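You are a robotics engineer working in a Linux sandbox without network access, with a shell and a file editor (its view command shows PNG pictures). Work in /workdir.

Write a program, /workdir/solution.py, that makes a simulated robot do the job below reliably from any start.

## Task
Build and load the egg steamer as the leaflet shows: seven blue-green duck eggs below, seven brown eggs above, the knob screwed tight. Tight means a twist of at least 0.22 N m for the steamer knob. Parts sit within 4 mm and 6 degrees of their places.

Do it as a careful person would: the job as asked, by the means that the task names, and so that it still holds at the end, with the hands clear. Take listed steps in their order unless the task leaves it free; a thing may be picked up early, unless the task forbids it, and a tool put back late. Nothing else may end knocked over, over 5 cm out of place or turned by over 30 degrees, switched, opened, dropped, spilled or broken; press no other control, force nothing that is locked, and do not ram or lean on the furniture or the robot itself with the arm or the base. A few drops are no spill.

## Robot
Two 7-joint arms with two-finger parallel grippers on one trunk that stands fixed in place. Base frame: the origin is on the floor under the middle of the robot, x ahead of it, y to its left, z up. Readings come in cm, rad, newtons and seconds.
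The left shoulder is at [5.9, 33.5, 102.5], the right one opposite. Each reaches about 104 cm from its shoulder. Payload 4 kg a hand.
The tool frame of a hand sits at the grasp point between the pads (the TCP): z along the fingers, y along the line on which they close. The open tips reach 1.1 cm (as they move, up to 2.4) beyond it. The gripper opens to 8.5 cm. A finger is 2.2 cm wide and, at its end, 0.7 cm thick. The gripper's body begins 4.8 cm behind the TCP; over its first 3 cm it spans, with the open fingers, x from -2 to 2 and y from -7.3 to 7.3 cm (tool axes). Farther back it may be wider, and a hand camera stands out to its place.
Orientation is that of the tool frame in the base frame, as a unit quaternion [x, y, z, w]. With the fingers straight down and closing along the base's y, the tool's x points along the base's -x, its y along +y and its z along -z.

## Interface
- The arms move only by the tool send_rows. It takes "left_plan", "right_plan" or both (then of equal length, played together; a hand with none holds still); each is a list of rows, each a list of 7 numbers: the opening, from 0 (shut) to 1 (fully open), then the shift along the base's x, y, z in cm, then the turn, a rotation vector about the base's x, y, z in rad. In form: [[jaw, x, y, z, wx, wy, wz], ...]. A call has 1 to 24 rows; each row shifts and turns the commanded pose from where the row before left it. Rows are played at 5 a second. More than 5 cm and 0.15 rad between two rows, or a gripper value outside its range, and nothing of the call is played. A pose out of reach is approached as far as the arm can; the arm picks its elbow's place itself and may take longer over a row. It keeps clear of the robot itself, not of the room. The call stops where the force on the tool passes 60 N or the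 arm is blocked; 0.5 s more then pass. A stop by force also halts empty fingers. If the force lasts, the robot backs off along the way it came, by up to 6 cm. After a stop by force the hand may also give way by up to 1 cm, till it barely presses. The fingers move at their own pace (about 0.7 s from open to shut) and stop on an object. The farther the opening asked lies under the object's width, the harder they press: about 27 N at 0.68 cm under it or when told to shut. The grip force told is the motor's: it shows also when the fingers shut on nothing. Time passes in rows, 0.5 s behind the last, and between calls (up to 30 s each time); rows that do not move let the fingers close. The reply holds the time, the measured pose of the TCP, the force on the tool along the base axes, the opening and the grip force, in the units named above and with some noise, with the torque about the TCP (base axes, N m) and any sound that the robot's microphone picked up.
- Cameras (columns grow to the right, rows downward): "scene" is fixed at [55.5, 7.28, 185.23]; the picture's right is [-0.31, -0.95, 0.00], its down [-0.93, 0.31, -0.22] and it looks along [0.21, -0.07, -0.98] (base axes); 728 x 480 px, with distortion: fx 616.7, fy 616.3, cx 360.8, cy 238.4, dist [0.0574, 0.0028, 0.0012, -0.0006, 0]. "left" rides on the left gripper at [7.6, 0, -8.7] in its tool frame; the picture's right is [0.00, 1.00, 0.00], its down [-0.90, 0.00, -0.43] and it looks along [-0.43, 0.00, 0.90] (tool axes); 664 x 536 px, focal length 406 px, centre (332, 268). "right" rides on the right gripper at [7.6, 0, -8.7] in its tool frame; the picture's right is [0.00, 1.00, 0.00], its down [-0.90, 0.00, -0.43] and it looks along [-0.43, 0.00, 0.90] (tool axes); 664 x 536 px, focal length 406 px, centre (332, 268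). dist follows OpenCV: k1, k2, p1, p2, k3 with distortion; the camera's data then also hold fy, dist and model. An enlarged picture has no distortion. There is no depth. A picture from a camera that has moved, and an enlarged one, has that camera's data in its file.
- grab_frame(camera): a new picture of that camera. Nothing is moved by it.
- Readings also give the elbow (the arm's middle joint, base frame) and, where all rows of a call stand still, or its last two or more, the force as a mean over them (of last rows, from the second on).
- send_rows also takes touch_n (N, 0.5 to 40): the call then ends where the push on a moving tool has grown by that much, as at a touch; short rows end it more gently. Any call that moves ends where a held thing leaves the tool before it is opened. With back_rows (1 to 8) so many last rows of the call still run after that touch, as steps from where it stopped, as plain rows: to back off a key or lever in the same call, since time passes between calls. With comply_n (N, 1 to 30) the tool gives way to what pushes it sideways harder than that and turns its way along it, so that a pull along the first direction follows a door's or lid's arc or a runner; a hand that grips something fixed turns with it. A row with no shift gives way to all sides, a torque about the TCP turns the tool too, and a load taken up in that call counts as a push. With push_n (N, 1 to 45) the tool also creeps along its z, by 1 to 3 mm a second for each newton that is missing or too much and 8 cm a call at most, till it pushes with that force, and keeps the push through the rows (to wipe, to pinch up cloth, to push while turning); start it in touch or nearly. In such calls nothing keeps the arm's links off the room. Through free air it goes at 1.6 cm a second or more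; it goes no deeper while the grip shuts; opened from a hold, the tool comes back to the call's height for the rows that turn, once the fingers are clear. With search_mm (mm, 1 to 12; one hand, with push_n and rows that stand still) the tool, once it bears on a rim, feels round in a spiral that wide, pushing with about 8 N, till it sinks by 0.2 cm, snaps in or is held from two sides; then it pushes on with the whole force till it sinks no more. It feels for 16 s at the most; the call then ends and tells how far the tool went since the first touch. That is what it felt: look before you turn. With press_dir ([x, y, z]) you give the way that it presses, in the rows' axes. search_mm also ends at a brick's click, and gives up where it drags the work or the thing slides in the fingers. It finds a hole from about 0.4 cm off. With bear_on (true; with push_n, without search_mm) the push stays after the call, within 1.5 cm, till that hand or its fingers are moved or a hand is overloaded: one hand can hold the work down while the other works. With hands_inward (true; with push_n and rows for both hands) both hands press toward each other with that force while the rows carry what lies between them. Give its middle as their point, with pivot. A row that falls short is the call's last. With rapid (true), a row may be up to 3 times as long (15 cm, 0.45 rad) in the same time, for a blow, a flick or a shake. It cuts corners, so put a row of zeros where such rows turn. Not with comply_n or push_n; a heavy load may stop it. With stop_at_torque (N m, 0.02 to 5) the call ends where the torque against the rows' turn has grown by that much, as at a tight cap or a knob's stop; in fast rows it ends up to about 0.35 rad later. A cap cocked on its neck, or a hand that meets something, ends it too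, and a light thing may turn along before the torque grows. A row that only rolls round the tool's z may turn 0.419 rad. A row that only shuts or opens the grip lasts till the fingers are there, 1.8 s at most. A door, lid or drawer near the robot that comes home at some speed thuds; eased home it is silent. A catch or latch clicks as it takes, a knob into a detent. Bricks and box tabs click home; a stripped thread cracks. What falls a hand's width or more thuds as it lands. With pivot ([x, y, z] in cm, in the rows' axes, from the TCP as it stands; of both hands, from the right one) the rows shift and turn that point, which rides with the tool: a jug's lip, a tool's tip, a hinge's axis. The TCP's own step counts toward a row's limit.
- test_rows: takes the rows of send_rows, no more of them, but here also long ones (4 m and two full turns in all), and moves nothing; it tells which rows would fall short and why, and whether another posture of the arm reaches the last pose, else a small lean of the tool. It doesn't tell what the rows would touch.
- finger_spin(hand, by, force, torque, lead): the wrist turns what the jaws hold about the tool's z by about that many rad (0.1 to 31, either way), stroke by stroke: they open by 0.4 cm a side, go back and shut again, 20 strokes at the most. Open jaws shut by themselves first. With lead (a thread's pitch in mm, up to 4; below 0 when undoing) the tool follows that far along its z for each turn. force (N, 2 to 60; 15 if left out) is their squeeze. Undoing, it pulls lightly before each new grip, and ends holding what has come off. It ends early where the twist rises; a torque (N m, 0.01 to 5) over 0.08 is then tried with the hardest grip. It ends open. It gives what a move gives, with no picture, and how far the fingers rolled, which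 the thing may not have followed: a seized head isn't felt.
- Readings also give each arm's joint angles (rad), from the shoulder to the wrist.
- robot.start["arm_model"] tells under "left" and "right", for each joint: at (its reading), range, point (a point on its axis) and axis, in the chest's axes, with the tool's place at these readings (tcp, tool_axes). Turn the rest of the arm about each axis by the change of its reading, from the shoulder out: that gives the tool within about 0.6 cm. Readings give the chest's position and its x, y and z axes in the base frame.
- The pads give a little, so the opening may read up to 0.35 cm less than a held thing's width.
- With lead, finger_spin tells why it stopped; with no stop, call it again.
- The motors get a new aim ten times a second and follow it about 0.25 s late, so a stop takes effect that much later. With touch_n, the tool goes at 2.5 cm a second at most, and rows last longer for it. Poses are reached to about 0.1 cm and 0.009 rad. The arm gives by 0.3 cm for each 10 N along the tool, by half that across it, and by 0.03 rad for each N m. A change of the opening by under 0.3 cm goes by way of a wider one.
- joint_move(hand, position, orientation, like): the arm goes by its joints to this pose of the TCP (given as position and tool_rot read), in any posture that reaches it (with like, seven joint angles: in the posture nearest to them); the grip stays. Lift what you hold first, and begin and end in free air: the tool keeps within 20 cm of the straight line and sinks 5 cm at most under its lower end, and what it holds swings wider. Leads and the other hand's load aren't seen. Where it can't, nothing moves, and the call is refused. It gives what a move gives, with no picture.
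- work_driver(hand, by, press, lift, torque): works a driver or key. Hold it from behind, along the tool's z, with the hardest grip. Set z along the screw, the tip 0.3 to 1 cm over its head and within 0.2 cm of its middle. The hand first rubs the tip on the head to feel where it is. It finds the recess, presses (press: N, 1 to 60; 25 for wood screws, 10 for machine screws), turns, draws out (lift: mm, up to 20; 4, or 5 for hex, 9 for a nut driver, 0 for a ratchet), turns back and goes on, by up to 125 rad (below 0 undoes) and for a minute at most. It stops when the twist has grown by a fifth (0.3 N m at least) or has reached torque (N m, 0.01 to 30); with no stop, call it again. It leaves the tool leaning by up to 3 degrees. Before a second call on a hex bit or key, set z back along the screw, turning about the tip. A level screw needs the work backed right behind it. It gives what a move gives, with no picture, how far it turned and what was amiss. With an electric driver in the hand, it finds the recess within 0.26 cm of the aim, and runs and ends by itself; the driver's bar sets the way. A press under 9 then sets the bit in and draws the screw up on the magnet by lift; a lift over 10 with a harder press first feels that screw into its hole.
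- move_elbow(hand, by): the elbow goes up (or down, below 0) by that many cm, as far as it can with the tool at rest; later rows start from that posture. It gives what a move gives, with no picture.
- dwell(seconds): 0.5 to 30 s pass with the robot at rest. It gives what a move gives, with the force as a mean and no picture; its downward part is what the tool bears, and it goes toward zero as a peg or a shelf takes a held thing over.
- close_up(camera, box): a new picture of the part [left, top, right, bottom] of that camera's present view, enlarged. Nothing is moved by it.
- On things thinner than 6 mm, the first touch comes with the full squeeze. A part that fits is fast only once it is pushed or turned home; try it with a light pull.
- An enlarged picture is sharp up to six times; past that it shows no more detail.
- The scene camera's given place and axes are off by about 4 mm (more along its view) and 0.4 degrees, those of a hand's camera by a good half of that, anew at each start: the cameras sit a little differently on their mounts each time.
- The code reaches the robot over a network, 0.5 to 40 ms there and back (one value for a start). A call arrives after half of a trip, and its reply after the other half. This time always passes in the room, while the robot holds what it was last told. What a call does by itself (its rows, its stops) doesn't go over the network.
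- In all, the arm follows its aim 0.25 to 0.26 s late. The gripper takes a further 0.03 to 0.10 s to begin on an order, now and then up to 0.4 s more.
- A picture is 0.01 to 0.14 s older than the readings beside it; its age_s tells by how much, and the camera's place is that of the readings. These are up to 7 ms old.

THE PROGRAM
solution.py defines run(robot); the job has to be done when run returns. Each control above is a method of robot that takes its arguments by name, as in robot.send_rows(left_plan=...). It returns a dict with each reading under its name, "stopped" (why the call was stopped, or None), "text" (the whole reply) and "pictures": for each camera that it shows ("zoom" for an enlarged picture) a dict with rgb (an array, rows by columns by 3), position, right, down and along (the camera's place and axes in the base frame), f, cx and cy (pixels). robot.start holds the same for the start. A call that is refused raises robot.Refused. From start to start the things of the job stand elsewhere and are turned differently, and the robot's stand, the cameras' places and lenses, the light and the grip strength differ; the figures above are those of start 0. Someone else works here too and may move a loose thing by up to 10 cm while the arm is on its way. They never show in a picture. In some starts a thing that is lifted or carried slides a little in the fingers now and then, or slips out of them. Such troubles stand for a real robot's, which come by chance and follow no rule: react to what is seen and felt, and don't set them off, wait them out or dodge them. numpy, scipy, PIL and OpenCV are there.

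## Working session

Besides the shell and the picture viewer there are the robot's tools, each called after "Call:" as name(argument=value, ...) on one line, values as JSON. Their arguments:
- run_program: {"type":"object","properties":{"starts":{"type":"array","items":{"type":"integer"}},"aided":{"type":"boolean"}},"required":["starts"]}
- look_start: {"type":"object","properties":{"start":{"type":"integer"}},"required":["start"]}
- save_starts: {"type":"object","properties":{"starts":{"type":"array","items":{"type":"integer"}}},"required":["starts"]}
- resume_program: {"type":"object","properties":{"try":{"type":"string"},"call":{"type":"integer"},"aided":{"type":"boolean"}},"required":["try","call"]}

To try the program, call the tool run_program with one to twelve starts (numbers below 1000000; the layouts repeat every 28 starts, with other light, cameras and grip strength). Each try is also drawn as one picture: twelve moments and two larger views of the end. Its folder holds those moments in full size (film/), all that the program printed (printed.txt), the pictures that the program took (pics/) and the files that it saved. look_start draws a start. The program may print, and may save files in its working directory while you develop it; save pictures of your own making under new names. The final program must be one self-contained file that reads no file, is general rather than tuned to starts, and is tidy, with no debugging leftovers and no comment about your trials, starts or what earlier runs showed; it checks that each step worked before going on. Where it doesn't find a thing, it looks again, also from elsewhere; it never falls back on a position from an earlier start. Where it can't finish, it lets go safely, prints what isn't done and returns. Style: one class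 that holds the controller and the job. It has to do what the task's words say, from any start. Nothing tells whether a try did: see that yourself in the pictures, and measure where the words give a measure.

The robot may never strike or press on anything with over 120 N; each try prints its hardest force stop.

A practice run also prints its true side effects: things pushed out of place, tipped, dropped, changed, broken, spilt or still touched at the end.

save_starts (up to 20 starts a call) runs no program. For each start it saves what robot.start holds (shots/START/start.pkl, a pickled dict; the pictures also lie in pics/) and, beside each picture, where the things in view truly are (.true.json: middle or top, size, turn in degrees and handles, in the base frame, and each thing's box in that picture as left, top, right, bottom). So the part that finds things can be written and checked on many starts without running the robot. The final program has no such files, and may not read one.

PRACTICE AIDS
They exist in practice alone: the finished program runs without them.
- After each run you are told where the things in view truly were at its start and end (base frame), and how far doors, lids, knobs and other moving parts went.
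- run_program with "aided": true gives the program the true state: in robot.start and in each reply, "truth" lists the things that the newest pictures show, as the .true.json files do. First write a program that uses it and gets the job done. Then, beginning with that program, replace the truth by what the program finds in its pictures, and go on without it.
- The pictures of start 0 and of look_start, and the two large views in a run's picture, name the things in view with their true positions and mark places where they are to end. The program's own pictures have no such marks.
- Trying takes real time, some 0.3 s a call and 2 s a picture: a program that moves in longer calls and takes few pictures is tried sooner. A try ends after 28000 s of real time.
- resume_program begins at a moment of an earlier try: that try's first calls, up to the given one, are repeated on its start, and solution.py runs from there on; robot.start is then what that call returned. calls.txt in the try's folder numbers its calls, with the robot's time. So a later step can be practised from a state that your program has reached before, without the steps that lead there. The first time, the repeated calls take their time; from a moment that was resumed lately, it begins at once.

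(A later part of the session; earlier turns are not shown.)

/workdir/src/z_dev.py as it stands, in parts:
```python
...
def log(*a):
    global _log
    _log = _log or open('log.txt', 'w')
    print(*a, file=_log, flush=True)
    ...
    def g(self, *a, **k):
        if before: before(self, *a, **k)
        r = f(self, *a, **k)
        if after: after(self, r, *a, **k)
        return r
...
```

```bash
cd /workdir; cat > tmp/t_pl2.py <<'E'
import re,glob,sys,numpy as np
rows=[]
for d in sorted(sum([glob.glob(f'runs/{a}*') for a in sys.argv[1:]],[])):
    t=open(d+'/log.txt').read()
    for part in t.split('    grasp ')[1:]:
        if not part.startswith('plate'): continue
        m=re.search(r'n=1 .* w(2\S+) g(\S+) .*\n.* w(\S+) g(\S+) ',part)
        if not m: continue
        h=re.search(r'hold plate .* score (\S+) -> d \[(.*?)\] turn \[(.*?)\]',part)
        lost='not properly' in part.split('STEP')[0]
        rows.append((float(m[1]),float(m[3]),float(m[4]),lost,np.linalg.norm(np.array(h[3].split(),float)) if h and not lost else np.nan,np.linalg.norm(np.array(h[2].split(),float)) if h and not lost else np.nan,float(h[1]) if h and not lost else np.nan))
R=np.array(rows)
for lo,hi in ((2.3,2.44),(2.44,2.51),(2.51,2.55),(2.55,2.7)):
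    r=R[(R[:,0]>=lo)&(R[:,0]<hi)]
    if len(r): print(lo,hi,len(r),'lost',r[:,3].sum(),'g %.0f'%r[:,2].mean(),'turn',np.nanpercentile(r[:,4],(50,90,100)).round(1),'shift',np.nanpercentile(r[:,5],(50,90,100)).round(2),'unseen',(r[:,6]<.55).sum())
E
./py tmp/t_pl2.py 040; ./py tmp/t_pl2.py 018 02 031 035 036 038 039 2>&1 | tail -4; grep -c "TRIAL lost" runs/040*/log.txt
```

```text
2.3 2.44 17 lost 0.0 g 31 turn [0.4 1.6 2.8] shift [0.06 0.11 0.5 ] unseen 0
2.44 2.51 5 lost 0.0 g 32 turn [1.  1.9 2.4] shift [0.04 0.08 0.09] unseen 1
2.51 2.55 21 lost 0.0 g 29 turn [0.4 0.7 0.9] shift [0.04 0.07 0.16] unseen 4
2.55 2.7 34 lost 0.0 g 30 turn [0.3 0.6 1.1] shift [0.06 0.09 0.12] unseen 0
  File "/workdir/tmp/t_pl2.py", line 4, in <module>
    t=open(d+'/log.txt').read()
      ~~~~^^^^^^^^^^^^^^
FileNotFoundError: [Errno 2] No such file or directory: 'runs/020_start62/log.txt'
runs/040_start280/log.txt:1
runs/040_start282/log.txt:0
runs/040_start286/log.txt:0
```

```bash
cd /workdir; ./py tmp/t_pl2.py 017 018 021 031 035 036 038 039 2>&1 | tail -4; grep -B6 "TRIAL lost" runs/040*/log.txt | cut -c26-200
```

```text
2.3 2.44 32 lost 5.0 g 24 turn [1.4 3.4 4.9] shift [0.06 0.12 0.7 ] unseen 2
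2.44 2.51 8 lost 1.0 g 24 turn [0.1 3.3 3.9] shift [0.06 0.17 0.26] unseen 3
2.51 2.55 11 lost 2.0 g 32 turn [0.2 0.6 0.9] shift [0.08 0.11 0.13] unseen 2
2.55 2.7 26 lost 0.0 g 30 turn [0.2 0.5 1.2] shift [0.06 0.09 0.13] unseen 2
-TRIAL ok 2.41
-  t=454.6 send_ r n=2 [ 92.69 -24.38  80.52] [-8. 53.  1.] F[-0.2, 0.4, 0.6] T[-0.02, 0.0, 0.0] w4.2 g0.0 q[ 0.4  1.2  0.4  1.1 -0.3  0.  -0.3] e[ 43. -20. 118.]  
-    grasp plate right cost -2.45 jaw 4.2 hold [-0.77  0.    2.03] tilt 52 of 10
-  settled 0.05 cm 0.00 deg
-  t=455.6 close_up right
-  view 41
:TRIAL lost the plate is not where it was expected
```

Call:
run_program(starts=[171,261], aided=true)

```text
start 171: the program ran to its end; ended at 914 s after 530 calls; force stops 0; side effects: none; picture: runs/041_start171/film.png
truly, at the start (base frame, cm): steamer foot middle [82.6, 1.5, 83.1], turned -180.0 degrees; short spacer middle [55.0, -11.0, 75.1], turned 19.0 degrees; duck egg middle [58.5, 37.1, 77.8], turned 17.0 degrees; duck egg middle [59.4, 30.9, 77.8], turned -1.0 degrees; duck egg middle [60.3, 24.8, 77.8], turned 17.0 degrees; duck egg middle [61.1, 18.7, 77.8], turned 32.0 degrees; duck egg middle [64.5, 34.8, 77.9], turned 15.0 degrees; duck egg middle [65.4, 28.7, 77.8], turned -172.0 degrees; duck egg middle [66.2, 22.5, 77.9], turned 2.0 degrees; egg plate middle [82.9, 29.7, 75.0], turned -175.0 degrees; long spacer middle [59.0, -5.0, 77.5], turned 178.0 degrees; hen egg middle [56.1, -17.4, 77.4], turned 90.0 degrees; hen egg middle [56.2, -23.6, 77.5], turned -42.0 degrees; hen egg middle [56.3, -29.8, 77.5], turned 44.0 degrees; hen egg middle [56.4, -36.0, 77.4], turned -146.0 degrees; hen egg middle [61.8, -20.4, 77.5], turned 20.0 degrees
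truly, at the end (base frame, cm): steamer foot middle [82.6, 1.5, 83.1], turned -180.0 degrees; short spacer middle [55.0, -11.0, 75.1], turned 19.0 degrees; duck egg middle [58.5, 37.1, 77.8], turned 17.0 degrees; duck egg middle [59.4, 30.9, 77.8], turned -1.0 degrees; duck egg middle [60.3, 24.8, 77.8], turned 17.0 degrees; duck egg middle [61.1, 18.7, 77.8], turned 32.0 degrees; duck egg middle [64.5, 34.8, 77.9], turned 15.0 degrees; duck egg middle [65.4, 28.7, 77.8], turned -172.0 degrees; duck egg middle [66.2, 22.5, 77.9], turned 2.0 degrees; egg plate middle [84.1, 29.6, 75.0], turned 179.0 degrees; long spacer middle [59.0, -5.0, 77.5], turned 178.0 degrees; hen egg middle [55.9, -17.5, 77.4], turned 161.0 degrees; hen egg middle [56.1, -23.7, 77.5], turned -176.0 degrees; hen egg middle [56.2, -29.9, 77.5], turned 174.0 degrees; hen egg middle [56.3, -36.1, 77.4], turned -149.0 degrees; hen egg middle [61.6, -20.5, 77.5], turned 152.0 degrees

start 261: the program ran to its end; ended at 892 s after 528 calls; force stops 0; side effects: none; picture: runs/041_start261/film.png
truly, at the start (base frame, cm): steamer foot middle [84.4, -5.5, 83.1], turned -82.0 degrees; short spacer middle [69.2, -9.5, 75.9], turned -132.0 degrees; duck egg middle [63.1, 30.8, 77.8], turned 9.0 degrees; duck egg middle [63.1, 24.6, 77.8], turned -9.0 degrees; duck egg middle [63.1, 18.4, 77.8], turned 9.0 degrees; duck egg middle [63.1, 12.2, 77.8], turned 24.0 degrees; duck egg middle [68.7, 27.7, 77.9], turned 6.0 degrees; duck egg middle [68.7, 21.5, 77.8], turned 180.0 degrees; duck egg middle [68.7, 15.3, 77.9], turned -6.0 degrees; egg plate middle [84.6, 24.3, 75.0], turned 85.0 degrees; long spacer middle [59.9, -12.9, 76.7], turned -147.0 degrees; hen egg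 middle [64.2, -22.9, 77.4], turned 91.0 degrees; hen egg middle [64.4, -29.1, 77.5], turned -42.0 degrees; hen egg middle [64.5, -35.3, 77.5], turned 44.0 degrees; hen egg middle [64.6, -41.5, 77.4], turned -145.0 degrees; hen egg middle [69.9, -25.9, 77.5], turned 21.0 degrees
truly, at the end (base frame, cm): steamer foot middle [84.4, -5.5, 83.1], turned -82.0 degrees; short spacer middle [69.2, -9.5, 75.9], turned -132.0 degrees; duck egg middle [63.1, 30.8, 77.8], turned 9.0 degrees; duck egg middle [63.1, 24.6, 77.8], turned -8.0 degrees; duck egg middle [63.1, 18.4, 77.8], turned 8.0 degrees; duck egg middle [63.1, 12.2, 77.8], turned 24.0 degrees; duck egg middle [68.7, 27.7, 77.9], turned 6.0 degrees; duck egg middle [68.7, 21.5, 77.8], turned 180.0 degrees; duck egg middle [68.7, 15.3, 77.9], turned -6.0 degrees; egg plate middle [83.1, 18.9, 75.0], turned 61.0 degrees; long spacer middle [59.9, -12.9, 76.7], turned -147.0 degrees; hen egg middle [64.2, -22.9, 77.4], turned 91.0 degrees; hen egg middle [64.4, -29.1, 77.5], turned -42.0 degrees; hen egg middle [64.5, -35.3, 77.5], turned 44.0 degrees; hen egg middle [64.6, -41.5, 77.4], turned -145.0 degrees; hen egg middle [69.9, -25.9, 77.5], turned 21.0 degrees
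```

```bash
cd /workdir; ./py tmp/t_pl2.py 041; for d in runs/041*; do grep "TRIAL" $d/log.txt | sed 's/TRIAL //; s/ok //; s/the plate is //' | cut -c1-14 | tr '\n' ' '; echo; done; grep -h -B2 "left the tool" runs/041*/log.txt | sed 's/ q\[[^]]*\]//; s/ e\[[^]]*\]//; s/ T\[[^]]*\]//; s/  */ /g' | cut -c1-130 | head -24
```

```text
2.3 2.44 19 lost 3.0 g 16 turn [0.3 2.8 4. ] shift [0.08 0.26 0.71] unseen 3
2.44 2.51 3 lost 0.0 g 19 turn [0.6 3.8 4.6] shift [0.07 0.09 0.1 ] unseen 0
2.51 2.55 4 lost 0.0 g 27 turn [0.5 0.6 0.6] shift [0.1  0.13 0.13] unseen 0
2.55 2.7 18 lost 2.0 g 25 turn [0.4 3.8 5.6] shift [0.06 0.2  0.29] unseen 2
lost not prope 2.37 2.57 lost not where lost not prope 2.42 lost not prope 2.59 2.52 2.38 2.54 2.4 lost not where 2.4 2.57 2.43 2.55 2.44 2.56 2.39 2.42 2.58 lost not where 2.42 lost not where 2.4 
2.5 lost not prope 2.53 2.6 2.39 2.55 lost not where 2.58 lost not where 2.54 2.4 2.53 2.55 2.61 2.62 lost not where 2.55 2.55 lost not prope 2.4 2.39 lost not where 2.43 2.38 2.41 2.52 
 t=216.4 send_ r n=1 [ 76.78 -28.75 76.74] [-32. 52. -0.] F[0.0, 0.0, 0.6] w2.41 g15.3 
 t=217.9 send_ r n=5 [ 76.69 -28.82 79.79] [-33. 52. -0.] F[0.1, 0.0, -1.9] w2.41 g16.2 
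 t=220.6 send_ r n=10 [68.49 -8.92 94.02] [17. 53. -1.] F[-0.6, 0.4, 1.1] w1.75 g0.1 ['stopped in row 9 (right hand): the held thi
--
 t=336.3 send_ l n=15 [ 74.09 -19.97 76.81] [-50. 52. -1.] F[-0.2, -0.8, 0.8] w4.2 g0.1 {'touch_n': 4} 
 t=337.9 send_ l n=1 [ 74.08 -19.97 76.77] [-50. 52. -0.] F[-0.2, -0.7, -0.3] w2.37 g15.1 
 t=340.0 send_ l n=5 [ 74.1 -19.88 79.8 ] [-50. 52. -0.] F[-0.1, -0.1, -0.3] w1.76 g0.0 ['stopped in row 5 (left hand): the held t
--
 t=398.7 send_ r n=15 [ 73.86 -19.69 76.72] [-50. 56. 1.] F[0.6, 0.3, 0.3] w4.14 g0.0 {'touch_n': 4} 
 t=400.4 send_ r n=1 [ 73.84 -19.7 76.71] [-50. 56. 1.] F[0.4, -1.0, 0.4] w2.42 g15.3 
 t=402.4 send_ r n=5 [ 73.65 -19.76 79.77] [-50. 56. 1.] F[-0.1, 0.0, 0.3] w1.79 g0.0 ['stopped in row 5 (right hand): the held th
--
 t=234.1 send_ r n=15 [ 94.87 -37.72 77.06] [ 9. 52. 0.] F[0.0, 0.3, -0.2] w4.13 g0.0 {'touch_n': 4} 
 t=235.8 send_ r n=1 [ 94.8 -37.8 77.04] [ 9. 52. 0.] F[0.2, 1.1, 2.1] w2.55 g26.9 
 t=238.3 send_ r n=5 [ 94.8 -37.7 79.96] [ 9. 52. 0.] F[-0.4, 0.3, -0.2] w1.75 g0.0 ['stopped in row 5 (right hand): the held thin
--
 t=679.7 send_ l n=1 [84.06 23.27 76.84] [29. 52. -0.] F[-0.7, -0.9, -0.1] w2.57 g27.6 
 t=681.2 send_ l n=5 [84.04 23.22 79.97] [29. 52. -0.] F[-0.3, -0.4, -1.2] w2.57 g27.5 
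 t=683.8 send_ l n=11 [74.06 8.31 93.95] [-8. 52. -0.] F[-0.1, -1.3, 0.8] w1.74 g0.0 ['stopped in row 8 (left hand): the held thin
```

```bash
cd /workdir && ls && cat mk && wc -l src/*.py && cat src/[a-w]_*.py > solution.py && awk 'length>100' solution.py | wc -l && ./py -c "import solution; print('ok')" ; wc solution.py
```

```text
al
e1.py
e2.py
e3.py
e4.py
e5.py
ed.py
el
lg
lib.py
lib0.py
meas.py
mech.py
mk
mont.py
off.py
pics
py
res
runs
shots
solution.py
src
src_022
src_035
src_036
start0
sv
t1.py
tmp
tr
vis0.py
vis1.py
#!/bin/bash
cd /workdir; cat src/[a-w]_*.py src/z_dev.py "$@" > solution.py; python3 -c "import solution"; date
  409 src/a_geometry.py
  276 src/b_vision.py
  154 src/c_survey.py
  205 src/d_motion.py
  212 src/e_looking.py
  397 src/f_job.py
  111 src/z_dev.py
 1764 total
0
ok
 1653  9241 80009 solution.py
```

```bash
cd /workdir && sed -n 1,560p solution.py
```

```text
"""Builds and loads the egg steamer with two arms.

Lengths are in cm and angles in degrees, unless a name says otherwise. A pose is a pair
(position, rotation matrix). A thing has a middle and a frame whose z is its axis.
"""
from contextlib import suppress
from functools import reduce
from itertools import product
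from types import SimpleNamespace

import cv2
import numpy as np
from scipy.spatial.transform import Rotation

STEPS = ('short spacer', 'plate', *['duck egg'] * 7, 'long spacer', 'plate', *['hen egg'] * 7,
         'sleeve', 'knob', 'tightening')
SIDES = {'left': 1, 'right': -1}
UP = np.array([0., 0., 1.])
UPRIGHT = np.eye(3)

# Radius and height of the round things; half length, half width and height of the flat ones.
ROUND = {'foot': (10.25, 1.4), 'rod': (.39, 18.25), 'plate': (9.81, 2.),
         'short spacer': (.94, 2.2), 'long spacer': (.94, 5.5), 'sleeve': (1.08, 4.45),
         'knob': (1.77, 2.3), 'duck egg': (2.34, 6.), 'hen egg': (2.17, 5.6),
         'unknown': (2., 6.3)}
FLAT = {'red tray': (12.6, 6., 2.4), 'blue tray': (12.6, 6., 2.4), 'board': (10.5, 2.5, .8)}
TRAYS = ('red tray', 'blue tray')
TUBES = ('short spacer', 'long spacer', 'sleeve')
SMALL_PARTS = (*TUBES, 'knob')
TABLE_HEIGHT = 74.
FOOT_FLOOR = .8
PLATE_THICKNESS, HUB_RADIUS, HOLE_RADIUS, HOLE_CIRCLE, HOLE_ANGLE = .25, 1.29, 1.88, 6.8, 360 / 7
# How far an egg can be swung round the rod in its hole before the plate follows.
HOLE_PLAY = 2.5
# The knob goes this far onto the rod before its thread takes.
KNOB_LEAD_IN = .38
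THREAD_PITCH = .125
# N m: the most that a freely running knob resists with, and what counts as tight.
RUNNING_TORQUE, TIGHT_TORQUE = .13, .22
# Height of an egg's middle over the table when it is in its tray, and over a plate that bears it.
EGG_IN_TRAY = {'duck egg': 3.83, 'hen egg': 3.45}
EGG_IN_PLATE = {'duck egg': 1.49, 'hen egg': 1.08}
# How far over an egg's middle it is widest.
EGG_WAIST = .35

# Colours as log(green / red) and log(green / blue): the table's, and the others' less the table's.
TABLE_COLOUR = (.2, .2)
COLOURS = {'table': (0, 0), 'grey': (-.2, -.12), 'duck egg': (-.07, -.1), 'brown': (-.58, .32),
           'red tray': (-.88, .07), 'blue tray': (.03, -.52)}
EGG_COLOUR = {'duck egg': 'duck egg', 'hen egg': 'brown'}
SPECK_HEIGHT = TABLE_HEIGHT + 2
# A grid of (x, y) over all the space in front of the robot.
MAP_STEP = .25
MAP = np.stack(np.meshgrid(np.arange(42, 116, MAP_STEP), np.arange(-70, 70, MAP_STEP),
                           indexing='ij'), -1)

# How freely a fit may shift a thing along x, y, z (cm) and turn it about them (rad).
RESTING = np.array([1, 1, .005, .001, .001, .2])
ROCKING = np.array([1, 1, .03, .04, .04, .2])
TUMBLED = np.array([1, 1, .7, .2, .2, .2])
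IN_HAND = np.array([.15, .15, .25, .03, .03, .03])
MOUNTING = np.array([.4, .4, .4, .008, .008, .008])

# The arm's links: from the tool back to the wrist, and on both sides of the elbow.
WRIST_BACK, UPPER_ARM, FOREARM = 31., 42.1, 31.4
ELBOW_RADIUS = 6.
# How far the arms may reach out over the table's sides, where a wall may stand.
OVERHANG = 6.
EASY_JOINTS = [0, .25, 0, 1.75, 0, 1, 0]
PARKED = {hand: np.array([38., 43 * side, 98]) for hand, side in SIDES.items()}
LOOKOUT = {hand: np.array([44., 20 * side, 120]) for hand, side in SIDES.items()}
LOOK_SPOTS = (62, 0), (64, 30), (64, -30), (82, 25), (82, -25), (78, 0)
OPEN = 8.5
HOVER = 6.

# For each kind: the angles between the fingers and its axis that suit it, the best first; how
# far the pads may reach past its axis; and how far under its width the jaws are told to shut.
GRIPS = {
    'short spacer': SimpleNamespace(tilts=(52, 60, 68), depths=(1.2, .8), squeeze=.8),
    'long spacer': SimpleNamespace(tilts=(52, 60, 42, 68), depths=(1.2, .8), squeeze=.8),
    'sleeve': SimpleNamespace(tilts=(52, 60, 42, 68, 30), depths=(1.2, .8), squeeze=.8),
    'plate': SimpleNamespace(tilts=(52,), depths=(1.4,), squeeze=.8),
    'knob': SimpleNamespace(tilts=(45, 55, 32), depths=(1.7, 1.2), squeeze=1.),
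    'duck egg': SimpleNamespace(tilts=(35,), depths=(1.5, 1.25, 1.), squeeze=.5),
    'hen egg': SimpleNamespace(tilts=(35,), depths=(1.6, 1.25), squeeze=.5),
}


# ---------------------------------------------------------------- geometry

def unit(v):
    return v / np.maximum(np.linalg.norm(v, axis=-1, keepdims=True), 1e-9)


def turn(vector):
    return Rotation.from_rotvec(vector).as_matrix()


def turn_between(start, end):
    return Rotation.from_matrix(end @ start.T).as_rotvec()


def spin(angle):
    return turn(np.radians(angle) * UP)


def heading(angle):
    return np.array([np.cos(np.radians(angle)), np.sin(np.radians(angle)), 0.])


def bearing(v):
    return np.degrees(np.arctan2(v[1], v[0]))


def wrap(angle, period=360.):
    return (angle + period / 2) % period - period / 2


def apart(a, b):
    """Level distance between two points."""
    return np.hypot(a[0] - b[0], a[1] - b[1])


def tool_frame(azimuth, tilt, roll=0.):
    """Fingers leaning by tilt from straight down towards azimuth, with the camera on top."""
    return Rotation.from_euler('ZYX', [azimuth, -tilt, 180 + roll], degrees=True).as_matrix()


def tool_angles(rotation):
    return Rotation.from_matrix(rotation * [1, -1, -1]).as_euler('ZYX', degrees=True) * [1, -1, 1]


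def backed(pose, distance):
    return pose[0] - distance * pose[1][:, 2], pose[1]


def raised(pose, height):
    return pose[0] + height * UP, pose[1]


def swung(pose, pivot, angle):
    return pivot + spin(angle) @ (pose[0] - pivot), spin(angle) @ pose[1]


def arch(start, end, lift, pull, wound):
    """Poses from start to end on a way that bulges up by lift and towards the robot by pull.

    wound is roughly the azimuth at the start, counted on past a half turn.
    """
    first, last = tool_angles(start[1]), tool_angles(end[1])
    first[0] = wound + wrap(first[0] - wound)
    return [(start[0] + share * (end[0] - start[0]) + bulge * np.array([-pull, 0, lift]),
             tool_frame(*(first + share * (last - first))))
            for phase in np.linspace(0, np.pi, 25)[1:]
            for share, bulge in [((1 - np.cos(phase)) / 2, np.sin(phase))]]


def paced(path, step):
    """Poses along a path, at most step apart and closer together at both of its ends."""
    legs = [(b[0] - a[0], turn_between(a[1], b[1])) for a, b in zip(path, path[1:])]
    marks = np.cumsum([0] + [max(np.linalg.norm(shift) / step, 1e-6,
                                 np.linalg.norm(rotation) / min(.14, .07 * step))
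                             for shift, rotation in legs])
    pace = np.zeros(0)
    while pace.sum() < marks[-1]:
        k = np.arange(len(pace) + 1)
        pace = np.minimum(np.minimum(.5 + k / 2, .15 * 2. ** k[::-1]), 1)
    poses = []
    for place in np.interp(np.cumsum(pace) / pace.sum(), marks / marks[-1], range(len(path))):
        k = min(int(place), len(legs) - 1)
        poses.append((path[k][0] + (place - k) * legs[k][0],
                      turn((place - k) * legs[k][1]) @ path[k][1]))
    return poses


def strain(shoulder, pose):
    """Near 0 for a pose that is easy for the arm, 1 and more for one at its limits."""
    arm = backed(pose, WRIST_BACK)[0] - shoulder
    length = np.linalg.norm(arm)
    cosine = (FOREARM ** 2 + length ** 2 - UPPER_ARM ** 2) / (2 * FOREARM * length)
    forearm = turn(np.arccos(np.clip(cosine, -1, 1)) * unit(np.cross(UP, arm))) @ unit(arm)
    bend = np.degrees(np.arccos(np.clip(forearm @ pose[1][:, 2], -1, 1)))
    twist = min(abs(tool_angles(pose[1])[0] - bearing(arm)), 190)
    return max(((length - 50) / 22.5) ** 6, (bend / 108) ** 4, (twist / 200) ** 2)


def arm_at(model, angles):
    """A point on each joint's axis, those axes, and the tool's pose."""
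    points = np.array([*model['point'], model['tcp']]) + model['chest']
    axes = np.vstack([unit(np.array(model['axis'])), model['tool_axes']])
    for k, angle in enumerate(np.subtract(angles, model['at'])):
        swing = turn(angle * axes[k]).T
        points[k + 1:] = points[k] + (points[k + 1:] - points[k]) @ swing
        axes[k + 1:] = axes[k + 1:] @ swing
    return points[:7], axes[:7], (points[7], axes[7:].T)


def postures(model, angles, path):
    """The joint angles with which an arm is likely to pass each pose of a path."""
    for position, rotation in path:
        for _ in range(3):
            points, axes, tool = arm_at(model, angles)
            slopes = np.c_[np.cross(axes, tool[0] - points) / 100, axes]
            error = np.r_[(position - tool[0]) / 100, turn_between(tool[1], rotation)]
            angles = angles + slopes @ np.linalg.solve(slopes.T @ slopes + .0025 * np.eye(6), error)
        yield angles


# ---------------------------------------------------------------- things

def make_thing(kind, middle, frame=UPRIGHT):
    size = ROUND.get(kind) or FLAT[kind]
    return SimpleNamespace(kind=kind, middle=np.array(middle, float), frame=frame,
                           radius=size[0], height=size[-1], eggs={}, endwise=False, score=0.)


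def changed(original, **changes):
    return SimpleNamespace(**{**vars(original), **changes})


def moved(thing, x):
    """The thing shifted by x[:3] and turned by the rotation vector x[3:]."""
    return changed(thing, middle=thing.middle + x[:3], frame=turn(x[3:]) @ thing.frame)


def along(thing, height):
    """The point of a thing's axis at that height over its middle."""
    return thing.middle + height * thing.frame[:, 2]


def bottom(thing):
    return along(thing, -thing.height / 2)[2]


def top(thing):
    return along(thing, thing.height / 2)[2]


def flipped(thing):
    return changed(thing, frame=thing.frame * [1, -1, -1])


def endwise(tube):
    """A lying tube as the upright drum that it is to fingers on its two ends, and back again."""
    return changed(tube, radius=tube.height / 2, height=2 * tube.radius,
                   frame=-tube.frame[:, ::-1], endwise=not tube.endwise)


def true_shape(thing):
    return endwise(thing) if thing.endwise else thing


def is_lying(thing):
    return abs(thing.frame[2, 2]) < .7


def resting(kind, point, lean=0., towards=0., floor=0.):
    """A round thing that stands, leans or lies on the table, or on a floor that high over it."""
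    radius, height = ROUND[kind]
    frame = spin(towards) @ turn([0, np.radians(lean), 0])
    rise = height / 2 * abs(frame[2, 2]) + radius * abs(frame[2, 0])
    return make_thing(kind, (*point[:2], TABLE_HEIGHT + floor + rise), frame)


def hole(plate, index):
    """The middle of one of a plate's seven holes."""
    return (along(plate, PLATE_THICKNESS - plate.height / 2)
            + HOLE_CIRCLE * plate.frame @ heading(index * HOLE_ANGLE))


def egg_in(plate, index, kind):
    middle = hole(plate, index) + EGG_IN_PLATE[kind] * plate.frame[:, 2]
    return make_thing(kind, middle, plate.frame)


def eggs_of(plate):
    return [egg_in(plate, index, kind) for index, kind in plate.eggs.items()]


def solid(middle, *half_sizes, rounding=0., ring=0.):
    """A box, or with two sizes a cylinder; with ring, that section swept round such a circle."""
    return middle, half_sizes, rounding, ring


def solids(thing):
    """The solids that a thing is made of."""
    half = thing.height / 2
    if thing.kind == 'plate':
        return [solid(along(thing, PLATE_THICKNESS / 2 - half), thing.radius, PLATE_THICKNESS / 2),
                solid(thing.middle, HUB_RADIUS, half)]
    if thing.kind == 'foot':
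        return [solid(along(thing, FOOT_FLOOR / 2 - half), thing.radius, FOOT_FLOOR / 2),
                solid(thing.middle, .45, half, ring=thing.radius - .3)]
    if thing.kind in FLAT:
        pegs = [solid(along(thing, .95) + x * thing.frame[:, 0], .35, .55)
                for x in (-7.5, -2.5, 2.5, 7.5) if thing.kind == 'board']
        return [solid(thing.middle, *FLAT[thing.kind][:2], half), *pegs]
    rounding = thing.radius if thing.kind in EGG_IN_TRAY else 0
    return [solid(thing.middle, thing.radius, half, rounding=rounding)]


def gaps(balls, thing):
    """Distance of each ball (x, y, z, radius) from a thing."""
    result = np.inf
    for middle, sizes, rounding, ring in solids(thing):
        local = (balls[..., :3] - middle) @ thing.frame
        if len(sizes) == 2:
            local = np.stack([np.hypot(local[..., 0], local[..., 1]) - ring, local[..., 2]], -1)
        beyond = np.abs(local) - sizes + rounding
        result = np.minimum(result, np.linalg.norm(np.maximum(beyond, 0), axis=-1)
                            + np.minimum(beyond.max(-1), 0) - rounding)
    return result - balls[..., 3]


def chain(start, end, radius, count):
    return np.c_[np.linspace(start, end, count), np.full(count, radius)]


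def balls_of(thing):
    """Balls (x, y, z, radius) that roughly fill a thing."""
    if thing.radius > 9:
        radius = thing.height / 2 if thing.kind in FLAT else .7
        spots = np.array([[x, y, radius - thing.height / 2]
                          for x, y in product(np.arange(-12, 12.1, 1.2), repeat=2)])
        balls = np.c_[thing.middle + spots @ thing.frame.T, np.full(len(spots), radius)]
        if thing.kind in FLAT:
            return balls[(np.abs(spots) < np.array(FLAT[thing.kind]) - [.5, .5, 0]).all(1)]
        return balls[np.hypot(*spots.T[:2]) < thing.radius - .4]
    span = max(thing.height / 2 - thing.radius, 0)
    return chain(along(thing, -span), along(thing, span), thing.radius,
                 2 + int(2 * span / thing.radius))


def finger_tip(width):
    """How far the finger tips reach beyond the tool's centre at that opening."""
    return np.sqrt(5.7 ** 2 - (width / 2 - .5) ** 2) - 3.3


def hand_balls(width):
    """Balls that cover the gripper, its camera and the wrist, in the tool frame."""
    y, z = width / 2, finger_tip(width)
    links = [((y + .35, z - .35), (y + .35, z - 3.4), .38, 6, (-.75, 0, .75)),
             ((y + .9, z - 1.05), (y + .9, z - 3.75), .42, 5, (-.35, .35)),
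             ((1.3, -7.9), (y + .8, z - 4.3), .7, 6, (-1.3, 0, 1.3)),
             ((y + 1.7, z - 4.6), (y + 2.6, z - 5.1), .8, 2, (-.7, .7)),
             ((y + 2.6, z - 5.1), (6.3, -7.8), .9, 4, (-.6, .6)),
             ((5.2, -8.4), (4, -8.6), 1.2, 2, (0,)),
             ((0, -6.9), (2, -8.6), 2.2, 2, (0,)),
             ((.5, -9.8), (.5, -11.3), 1.9, 2, (-3.9,)),
             ((0, -15.5), (2.5, -15.5), 2.4, 2, (6,))]
    return np.vstack([chain((x, side * a[0], a[1]), (x, side * b[0], b[1]), radius, count)
                      for a, b, radius, count, xs in links for x in xs for side in (1, -1)]
                     + [chain((0, 0, -17), (0, 0, -WRIST_BACK), 5, 5),
                        [[0, 0, -13.5, 4.3], [8.2, 0, -10, 2.1], [5.5, 0, -12, .9]]])


def at_poses(balls, poses):
    """Balls given in the tool frame, at each of the poses."""
    return np.vstack([np.c_[p + balls[:, :3] @ r.T, balls[:, 3]] for p, r in poses])


def grip_width(thing):
    return 2 * (HUB_RADIUS if thing.kind == 'plate' else thing.radius)


def gripped(thing, tilt, depth):
    """The thing in the tool frame, held with its axis at tilt to the fingers.

    The pads' leading corners reach past its axis by depth, and their lower corners stay
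    above whatever it will come to rest on.
    """
    sine, cosine = np.sin(np.radians(tilt)), np.cos(np.radians(tilt))
    axis, forward = np.array([sine, 0, -cosine]), np.array([cosine, 0, sine])
    slant = np.clip(depth * (cosine ** 2 - sine ** 2) / max(2 * sine * cosine, .01), -1, .9)
    if thing.kind in EGG_IN_TRAY:
        level = thing.height / 2 + EGG_WAIST
        slant = min(slant, EGG_WAIST + EGG_IN_PLATE[thing.kind] - .3 - 2.2 * sine)
    else:
        floor = PLATE_THICKNESS + .05 if thing.kind == 'plate' else 0
        level = max(thing.height - 1.2, floor + .25 + 2.2 * sine + slant)
    pinch = [1.1, 0, finger_tip(grip_width(thing))] - depth * forward + slant * axis
    return changed(thing, middle=pinch - (level - thing.height / 2) * axis,
                   frame=np.c_[forward, np.cross(axis, forward), axis])


def holding_pose(hold, middle, forward, axis=UP):
    """The tool's pose that brings a held thing to middle and axis, leaning towards forward."""
    own_axis = hold.frame[:, 2]
    own_forward = unit(np.cross(own_axis, [0, 1, 0]))
    forward = unit(forward - (forward @ axis) * axis)
    rotation = (np.c_[forward, np.cross(axis, forward), axis]
                @ np.c_[own_forward, np.cross(own_axis, own_forward), own_axis].T)
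    return middle - rotation @ hold.middle, rotation


def level_pose(hold, middle, azimuth, lying):
    """The tool's pose, leaning towards azimuth, in which a held thing stands or lies at middle."""
    return holding_pose(hold, middle, *((-UP, heading(azimuth)) if lying else (heading(azimuth),)))


def in_room(hold, pose):
    """A thing given in the tool frame, with the tool at that pose."""
    return changed(hold, middle=pose[0] + pose[1] @ hold.middle, frame=pose[1] @ hold.frame)


def in_tool(thing, pose):
    return changed(thing, middle=(thing.middle - pose[0]) @ pose[1], frame=pose[1].T @ thing.frame)


# ---------------------------------------------------------------- outlines
# An outline is an array of points, each with its tangent and a flag for being in sight.

def circle(middle, axis, radius, eye, count, facing=(-2, 2)):
    """facing bounds the cosine between a visible point's radius and the way to the eye."""
    near = unit(eye - middle - ((eye - middle) @ axis) * axis + [1e-6, 2e-6, 0])
    angle = np.linspace(0, 2 * np.pi, count, endpoint=False)[:, None]
    spoke = np.cos(angle) * near + np.sin(angle) * np.cross(axis, near)
    seen = (facing[0] < np.cos(angle)) & (np.cos(angle) < facing[1])
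    return np.hstack([middle + radius * spoke, np.cross(axis, spoke), seen])


def flanks(thing, radius, low, high, eye, count, seen=True):
    """The two straight sides of a cylinder's outline."""
    axis = thing.frame[:, 2]
    across = eye - thing.middle - ((eye - thing.middle) @ axis) * axis
    near, cosine = unit(across), min(radius / (np.linalg.norm(across) + 1e-9), 1)
    side = np.sqrt(1 - cosine ** 2) * np.cross(axis, near)
    spine = np.linspace(along(thing, low), along(thing, high), count + 2)[1:-1]
    points = np.vstack([spine + radius * (cosine * near + sign * side) for sign in (1, -1)])
    return np.c_[points, np.tile([*axis, seen and cosine < .8], (2 * count, 1))]


def drum(thing, radius, low, high, eye, top_radius=None, bore=None):
    """Outline of a cylinder, with the mouth of its bore."""
    axis = thing.frame[:, 2]
    across = np.linalg.norm(np.cross(eye - thing.middle, axis))
    slope = unit(eye - thing.middle) @ axis
    parts = [flanks(thing, radius, low, high, eye, 2 + int(2.5 * (high - low)))]
    for height, sign, rim in ((high, 1, top_radius or radius), (low, -1, radius)):
        middle = along(thing, height)
        faces = sign * unit(eye - middle) @ axis > .12
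        parts.append(circle(middle, axis, rim, eye, 32, (-2 if faces else rim / across + .15, 2)))
        if bore:
            parts.append(circle(middle, axis, bore, eye, 18, (-2 if sign * slope > .3 else 2, 2)))
    return np.vstack(parts)


def egg_outline(egg, eye):
    axis = egg.frame[:, 2]
    level = -np.cos(np.linspace(0, np.pi, 41))
    radii = .99 * egg.radius * np.sqrt(1 - level ** 2) * (1 + .13 * level)
    heights = level * egg.height / 2
    slopes = np.arctan2(-np.gradient(radii), np.gradient(heights))
    ring = circle(egg.middle, unit(egg.middle - eye), 1, egg.middle + [.1, 1, 0], 48)
    normals = ring[:, :3] - egg.middle
    for _ in range(3):
        slope = np.arcsin(np.clip(normals @ axis, -1, 1))
        points = (egg.middle + np.outer(np.interp(slope, slopes, heights), axis)
                  + np.interp(slope, slopes, radii)[:, None]
                  * unit(normals - np.outer(normals @ axis, axis)))
        rays = unit(points - eye)
        normals = unit(normals - (normals * rays).sum(1, keepdims=True) * rays)
    above_seat = (points - egg.middle)[:, 2] > (-egg.height if is_lying(egg) else -1)
    return np.c_[points, np.cross(normals, rays), above_seat]


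def outline(thing, eye):
    thing = true_shape(thing)
    axis, half = thing.frame[:, 2], thing.height / 2
    if thing.kind in EGG_IN_TRAY:
        return egg_outline(thing, eye)
    if thing.kind in FLAT:
        corners = np.array([[1, 1, 0], [-1, 1, 0], [-1, -1, 0], [1, -1, 0]]) * FLAT[thing.kind]
        corners = along(thing, half) + corners @ thing.frame.T
        return np.vstack([np.c_[np.linspace(a, b, 18)[1:-1], np.tile([*unit(b - a), 1], (16, 1))]
                          for a, b in zip(corners, np.roll(corners, 1, 0))])
    if thing.kind == 'foot':
        return circle(along(thing, half), axis, thing.radius, eye, 90)
    if thing.kind == 'rod':
        return np.vstack([circle(along(thing, half), axis, .3, eye, 32),
                          circle(along(thing, half - 1.36), axis, thing.radius, eye, 32, (.3, 2)),
                          flanks(thing, thing.radius, half - 1.4, half - .25, eye, 8)])
    if thing.kind == 'plate':
        across = np.linalg.norm(np.cross(eye - thing.middle, axis))
        rim = circle(along(thing, PLATE_THICKNESS - half), axis, thing.radius, eye, 90,
                     (-2, .25 + thing.radius / across))
        return np.vstack([rim] + [egg_outline(egg, eye)[::2] for egg in eggs_of(thing)]
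                         + [circle(hole(thing, k), axis, HOLE_RADIUS, eye, 30, (-.3, 2))
                            for k in range(7) if k not in thing.eggs])
    if thing.kind == 'knob':
        slope = unit(eye - thing.middle) @ axis
        cap = np.interp(slope, (.88, .98), (1.67, 1.72))
        return np.vstack([drum(thing, thing.radius, .54 - half, half - .33, eye, top_radius=cap),
                          flanks(thing, 1., -half, .5 - half, eye, 3, slope < .3)])
    return drum(thing, thing.radius - .02, -half, half, eye, bore=.49)


# ---------------------------------------------------------------- pictures

def make_view(picture, blockers=np.zeros((0, 4))):
    """A picture with its camera, and with balls that stand for what may block the sight."""
    axes = np.c_[picture['right'], picture['down'], picture['along']]
    rgb = picture['rgb'].astype('f4')
    return SimpleNamespace(
        rgb=rgb, shade=cv2.GaussianBlur(np.log(rgb + 25), (0, 0), .8), fields={},
        eye=np.array(picture['position'], float), axes=Rotation.from_matrix(axes).as_matrix(),
        focus=picture['f'], centre=np.array([picture['cx'], picture['cy']]) - .5,
        size=np.array(rgb.shape[1::-1]), blockers=blockers, heeded=np.ones(rgb.shape[:2], 'u1'))


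def carried(view, pose):
    """A view given in the tool frame, with the tool at that pose."""
    return changed(view, eye=pose[0] + pose[1] @ view.eye, axes=pose[1] @ view.axes,
                   blockers=at_poses(view.blockers, [pose]))


def remounted(view, x):
    """The view with its camera shifted by x[:3] and turned by x[3:], in its own axes."""
    return changed(view, eye=view.eye + view.axes @ x[:3], axes=view.axes @ turn(x[3:]))


def wiped(view, thing):
    """The view without the edges of a thing and those right beside it."""
    hull = cv2.convexHull(np.rint(project(view, outline(thing, view.eye)[:, :3])).astype('i4'))
    heeded = cv2.fillConvexPoly(view.heeded.copy(), hull, 0)
    cv2.polylines(heeded, [hull], True, 0, 1 + int(.4 * pixels_per_cm(view, thing.middle)))
    return changed(view, heeded=heeded, fields={})


def project(view, points):
    local = (points - view.eye) @ view.axes
    return view.centre + view.focus * local[..., :2] / np.maximum(local[..., 2:], .5)


def at_height(view, points, height):
    """Where the lines of sight through the points pass that height."""
    return view.eye + (points - view.eye) * (height - view.eye[2]) / (points - view.eye)[..., 2:]


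def laid(thing, view):
    """The thing lying on the table, on the line of sight through its middle."""
    return changed(thing, middle=at_height(view, thing.middle, TABLE_HEIGHT + thing.radius),
                   frame=turn([0, np.pi / 2, 0]))


def pixels_per_cm(view, point):
    return view.focus / max((point - view.eye) @ view.axes[:, 2], 1)


def hidden(eye, points, balls):
    """Which of the points have one of the balls between them and the eye."""
    middles = balls[:, :3] - eye
    distances = np.linalg.norm(middles, axis=1)
    ahead = unit(points - eye) @ middles.T
    return ((distances ** 2 - ahead ** 2 < (balls[:, 3] + .08) ** 2) & (ahead > 0)
            & (ahead < np.linalg.norm(points - eye, axis=1)[:, None])
            & (distances > balls[:, 3] + 1)).any(1)


def in_sight(view, points):
```

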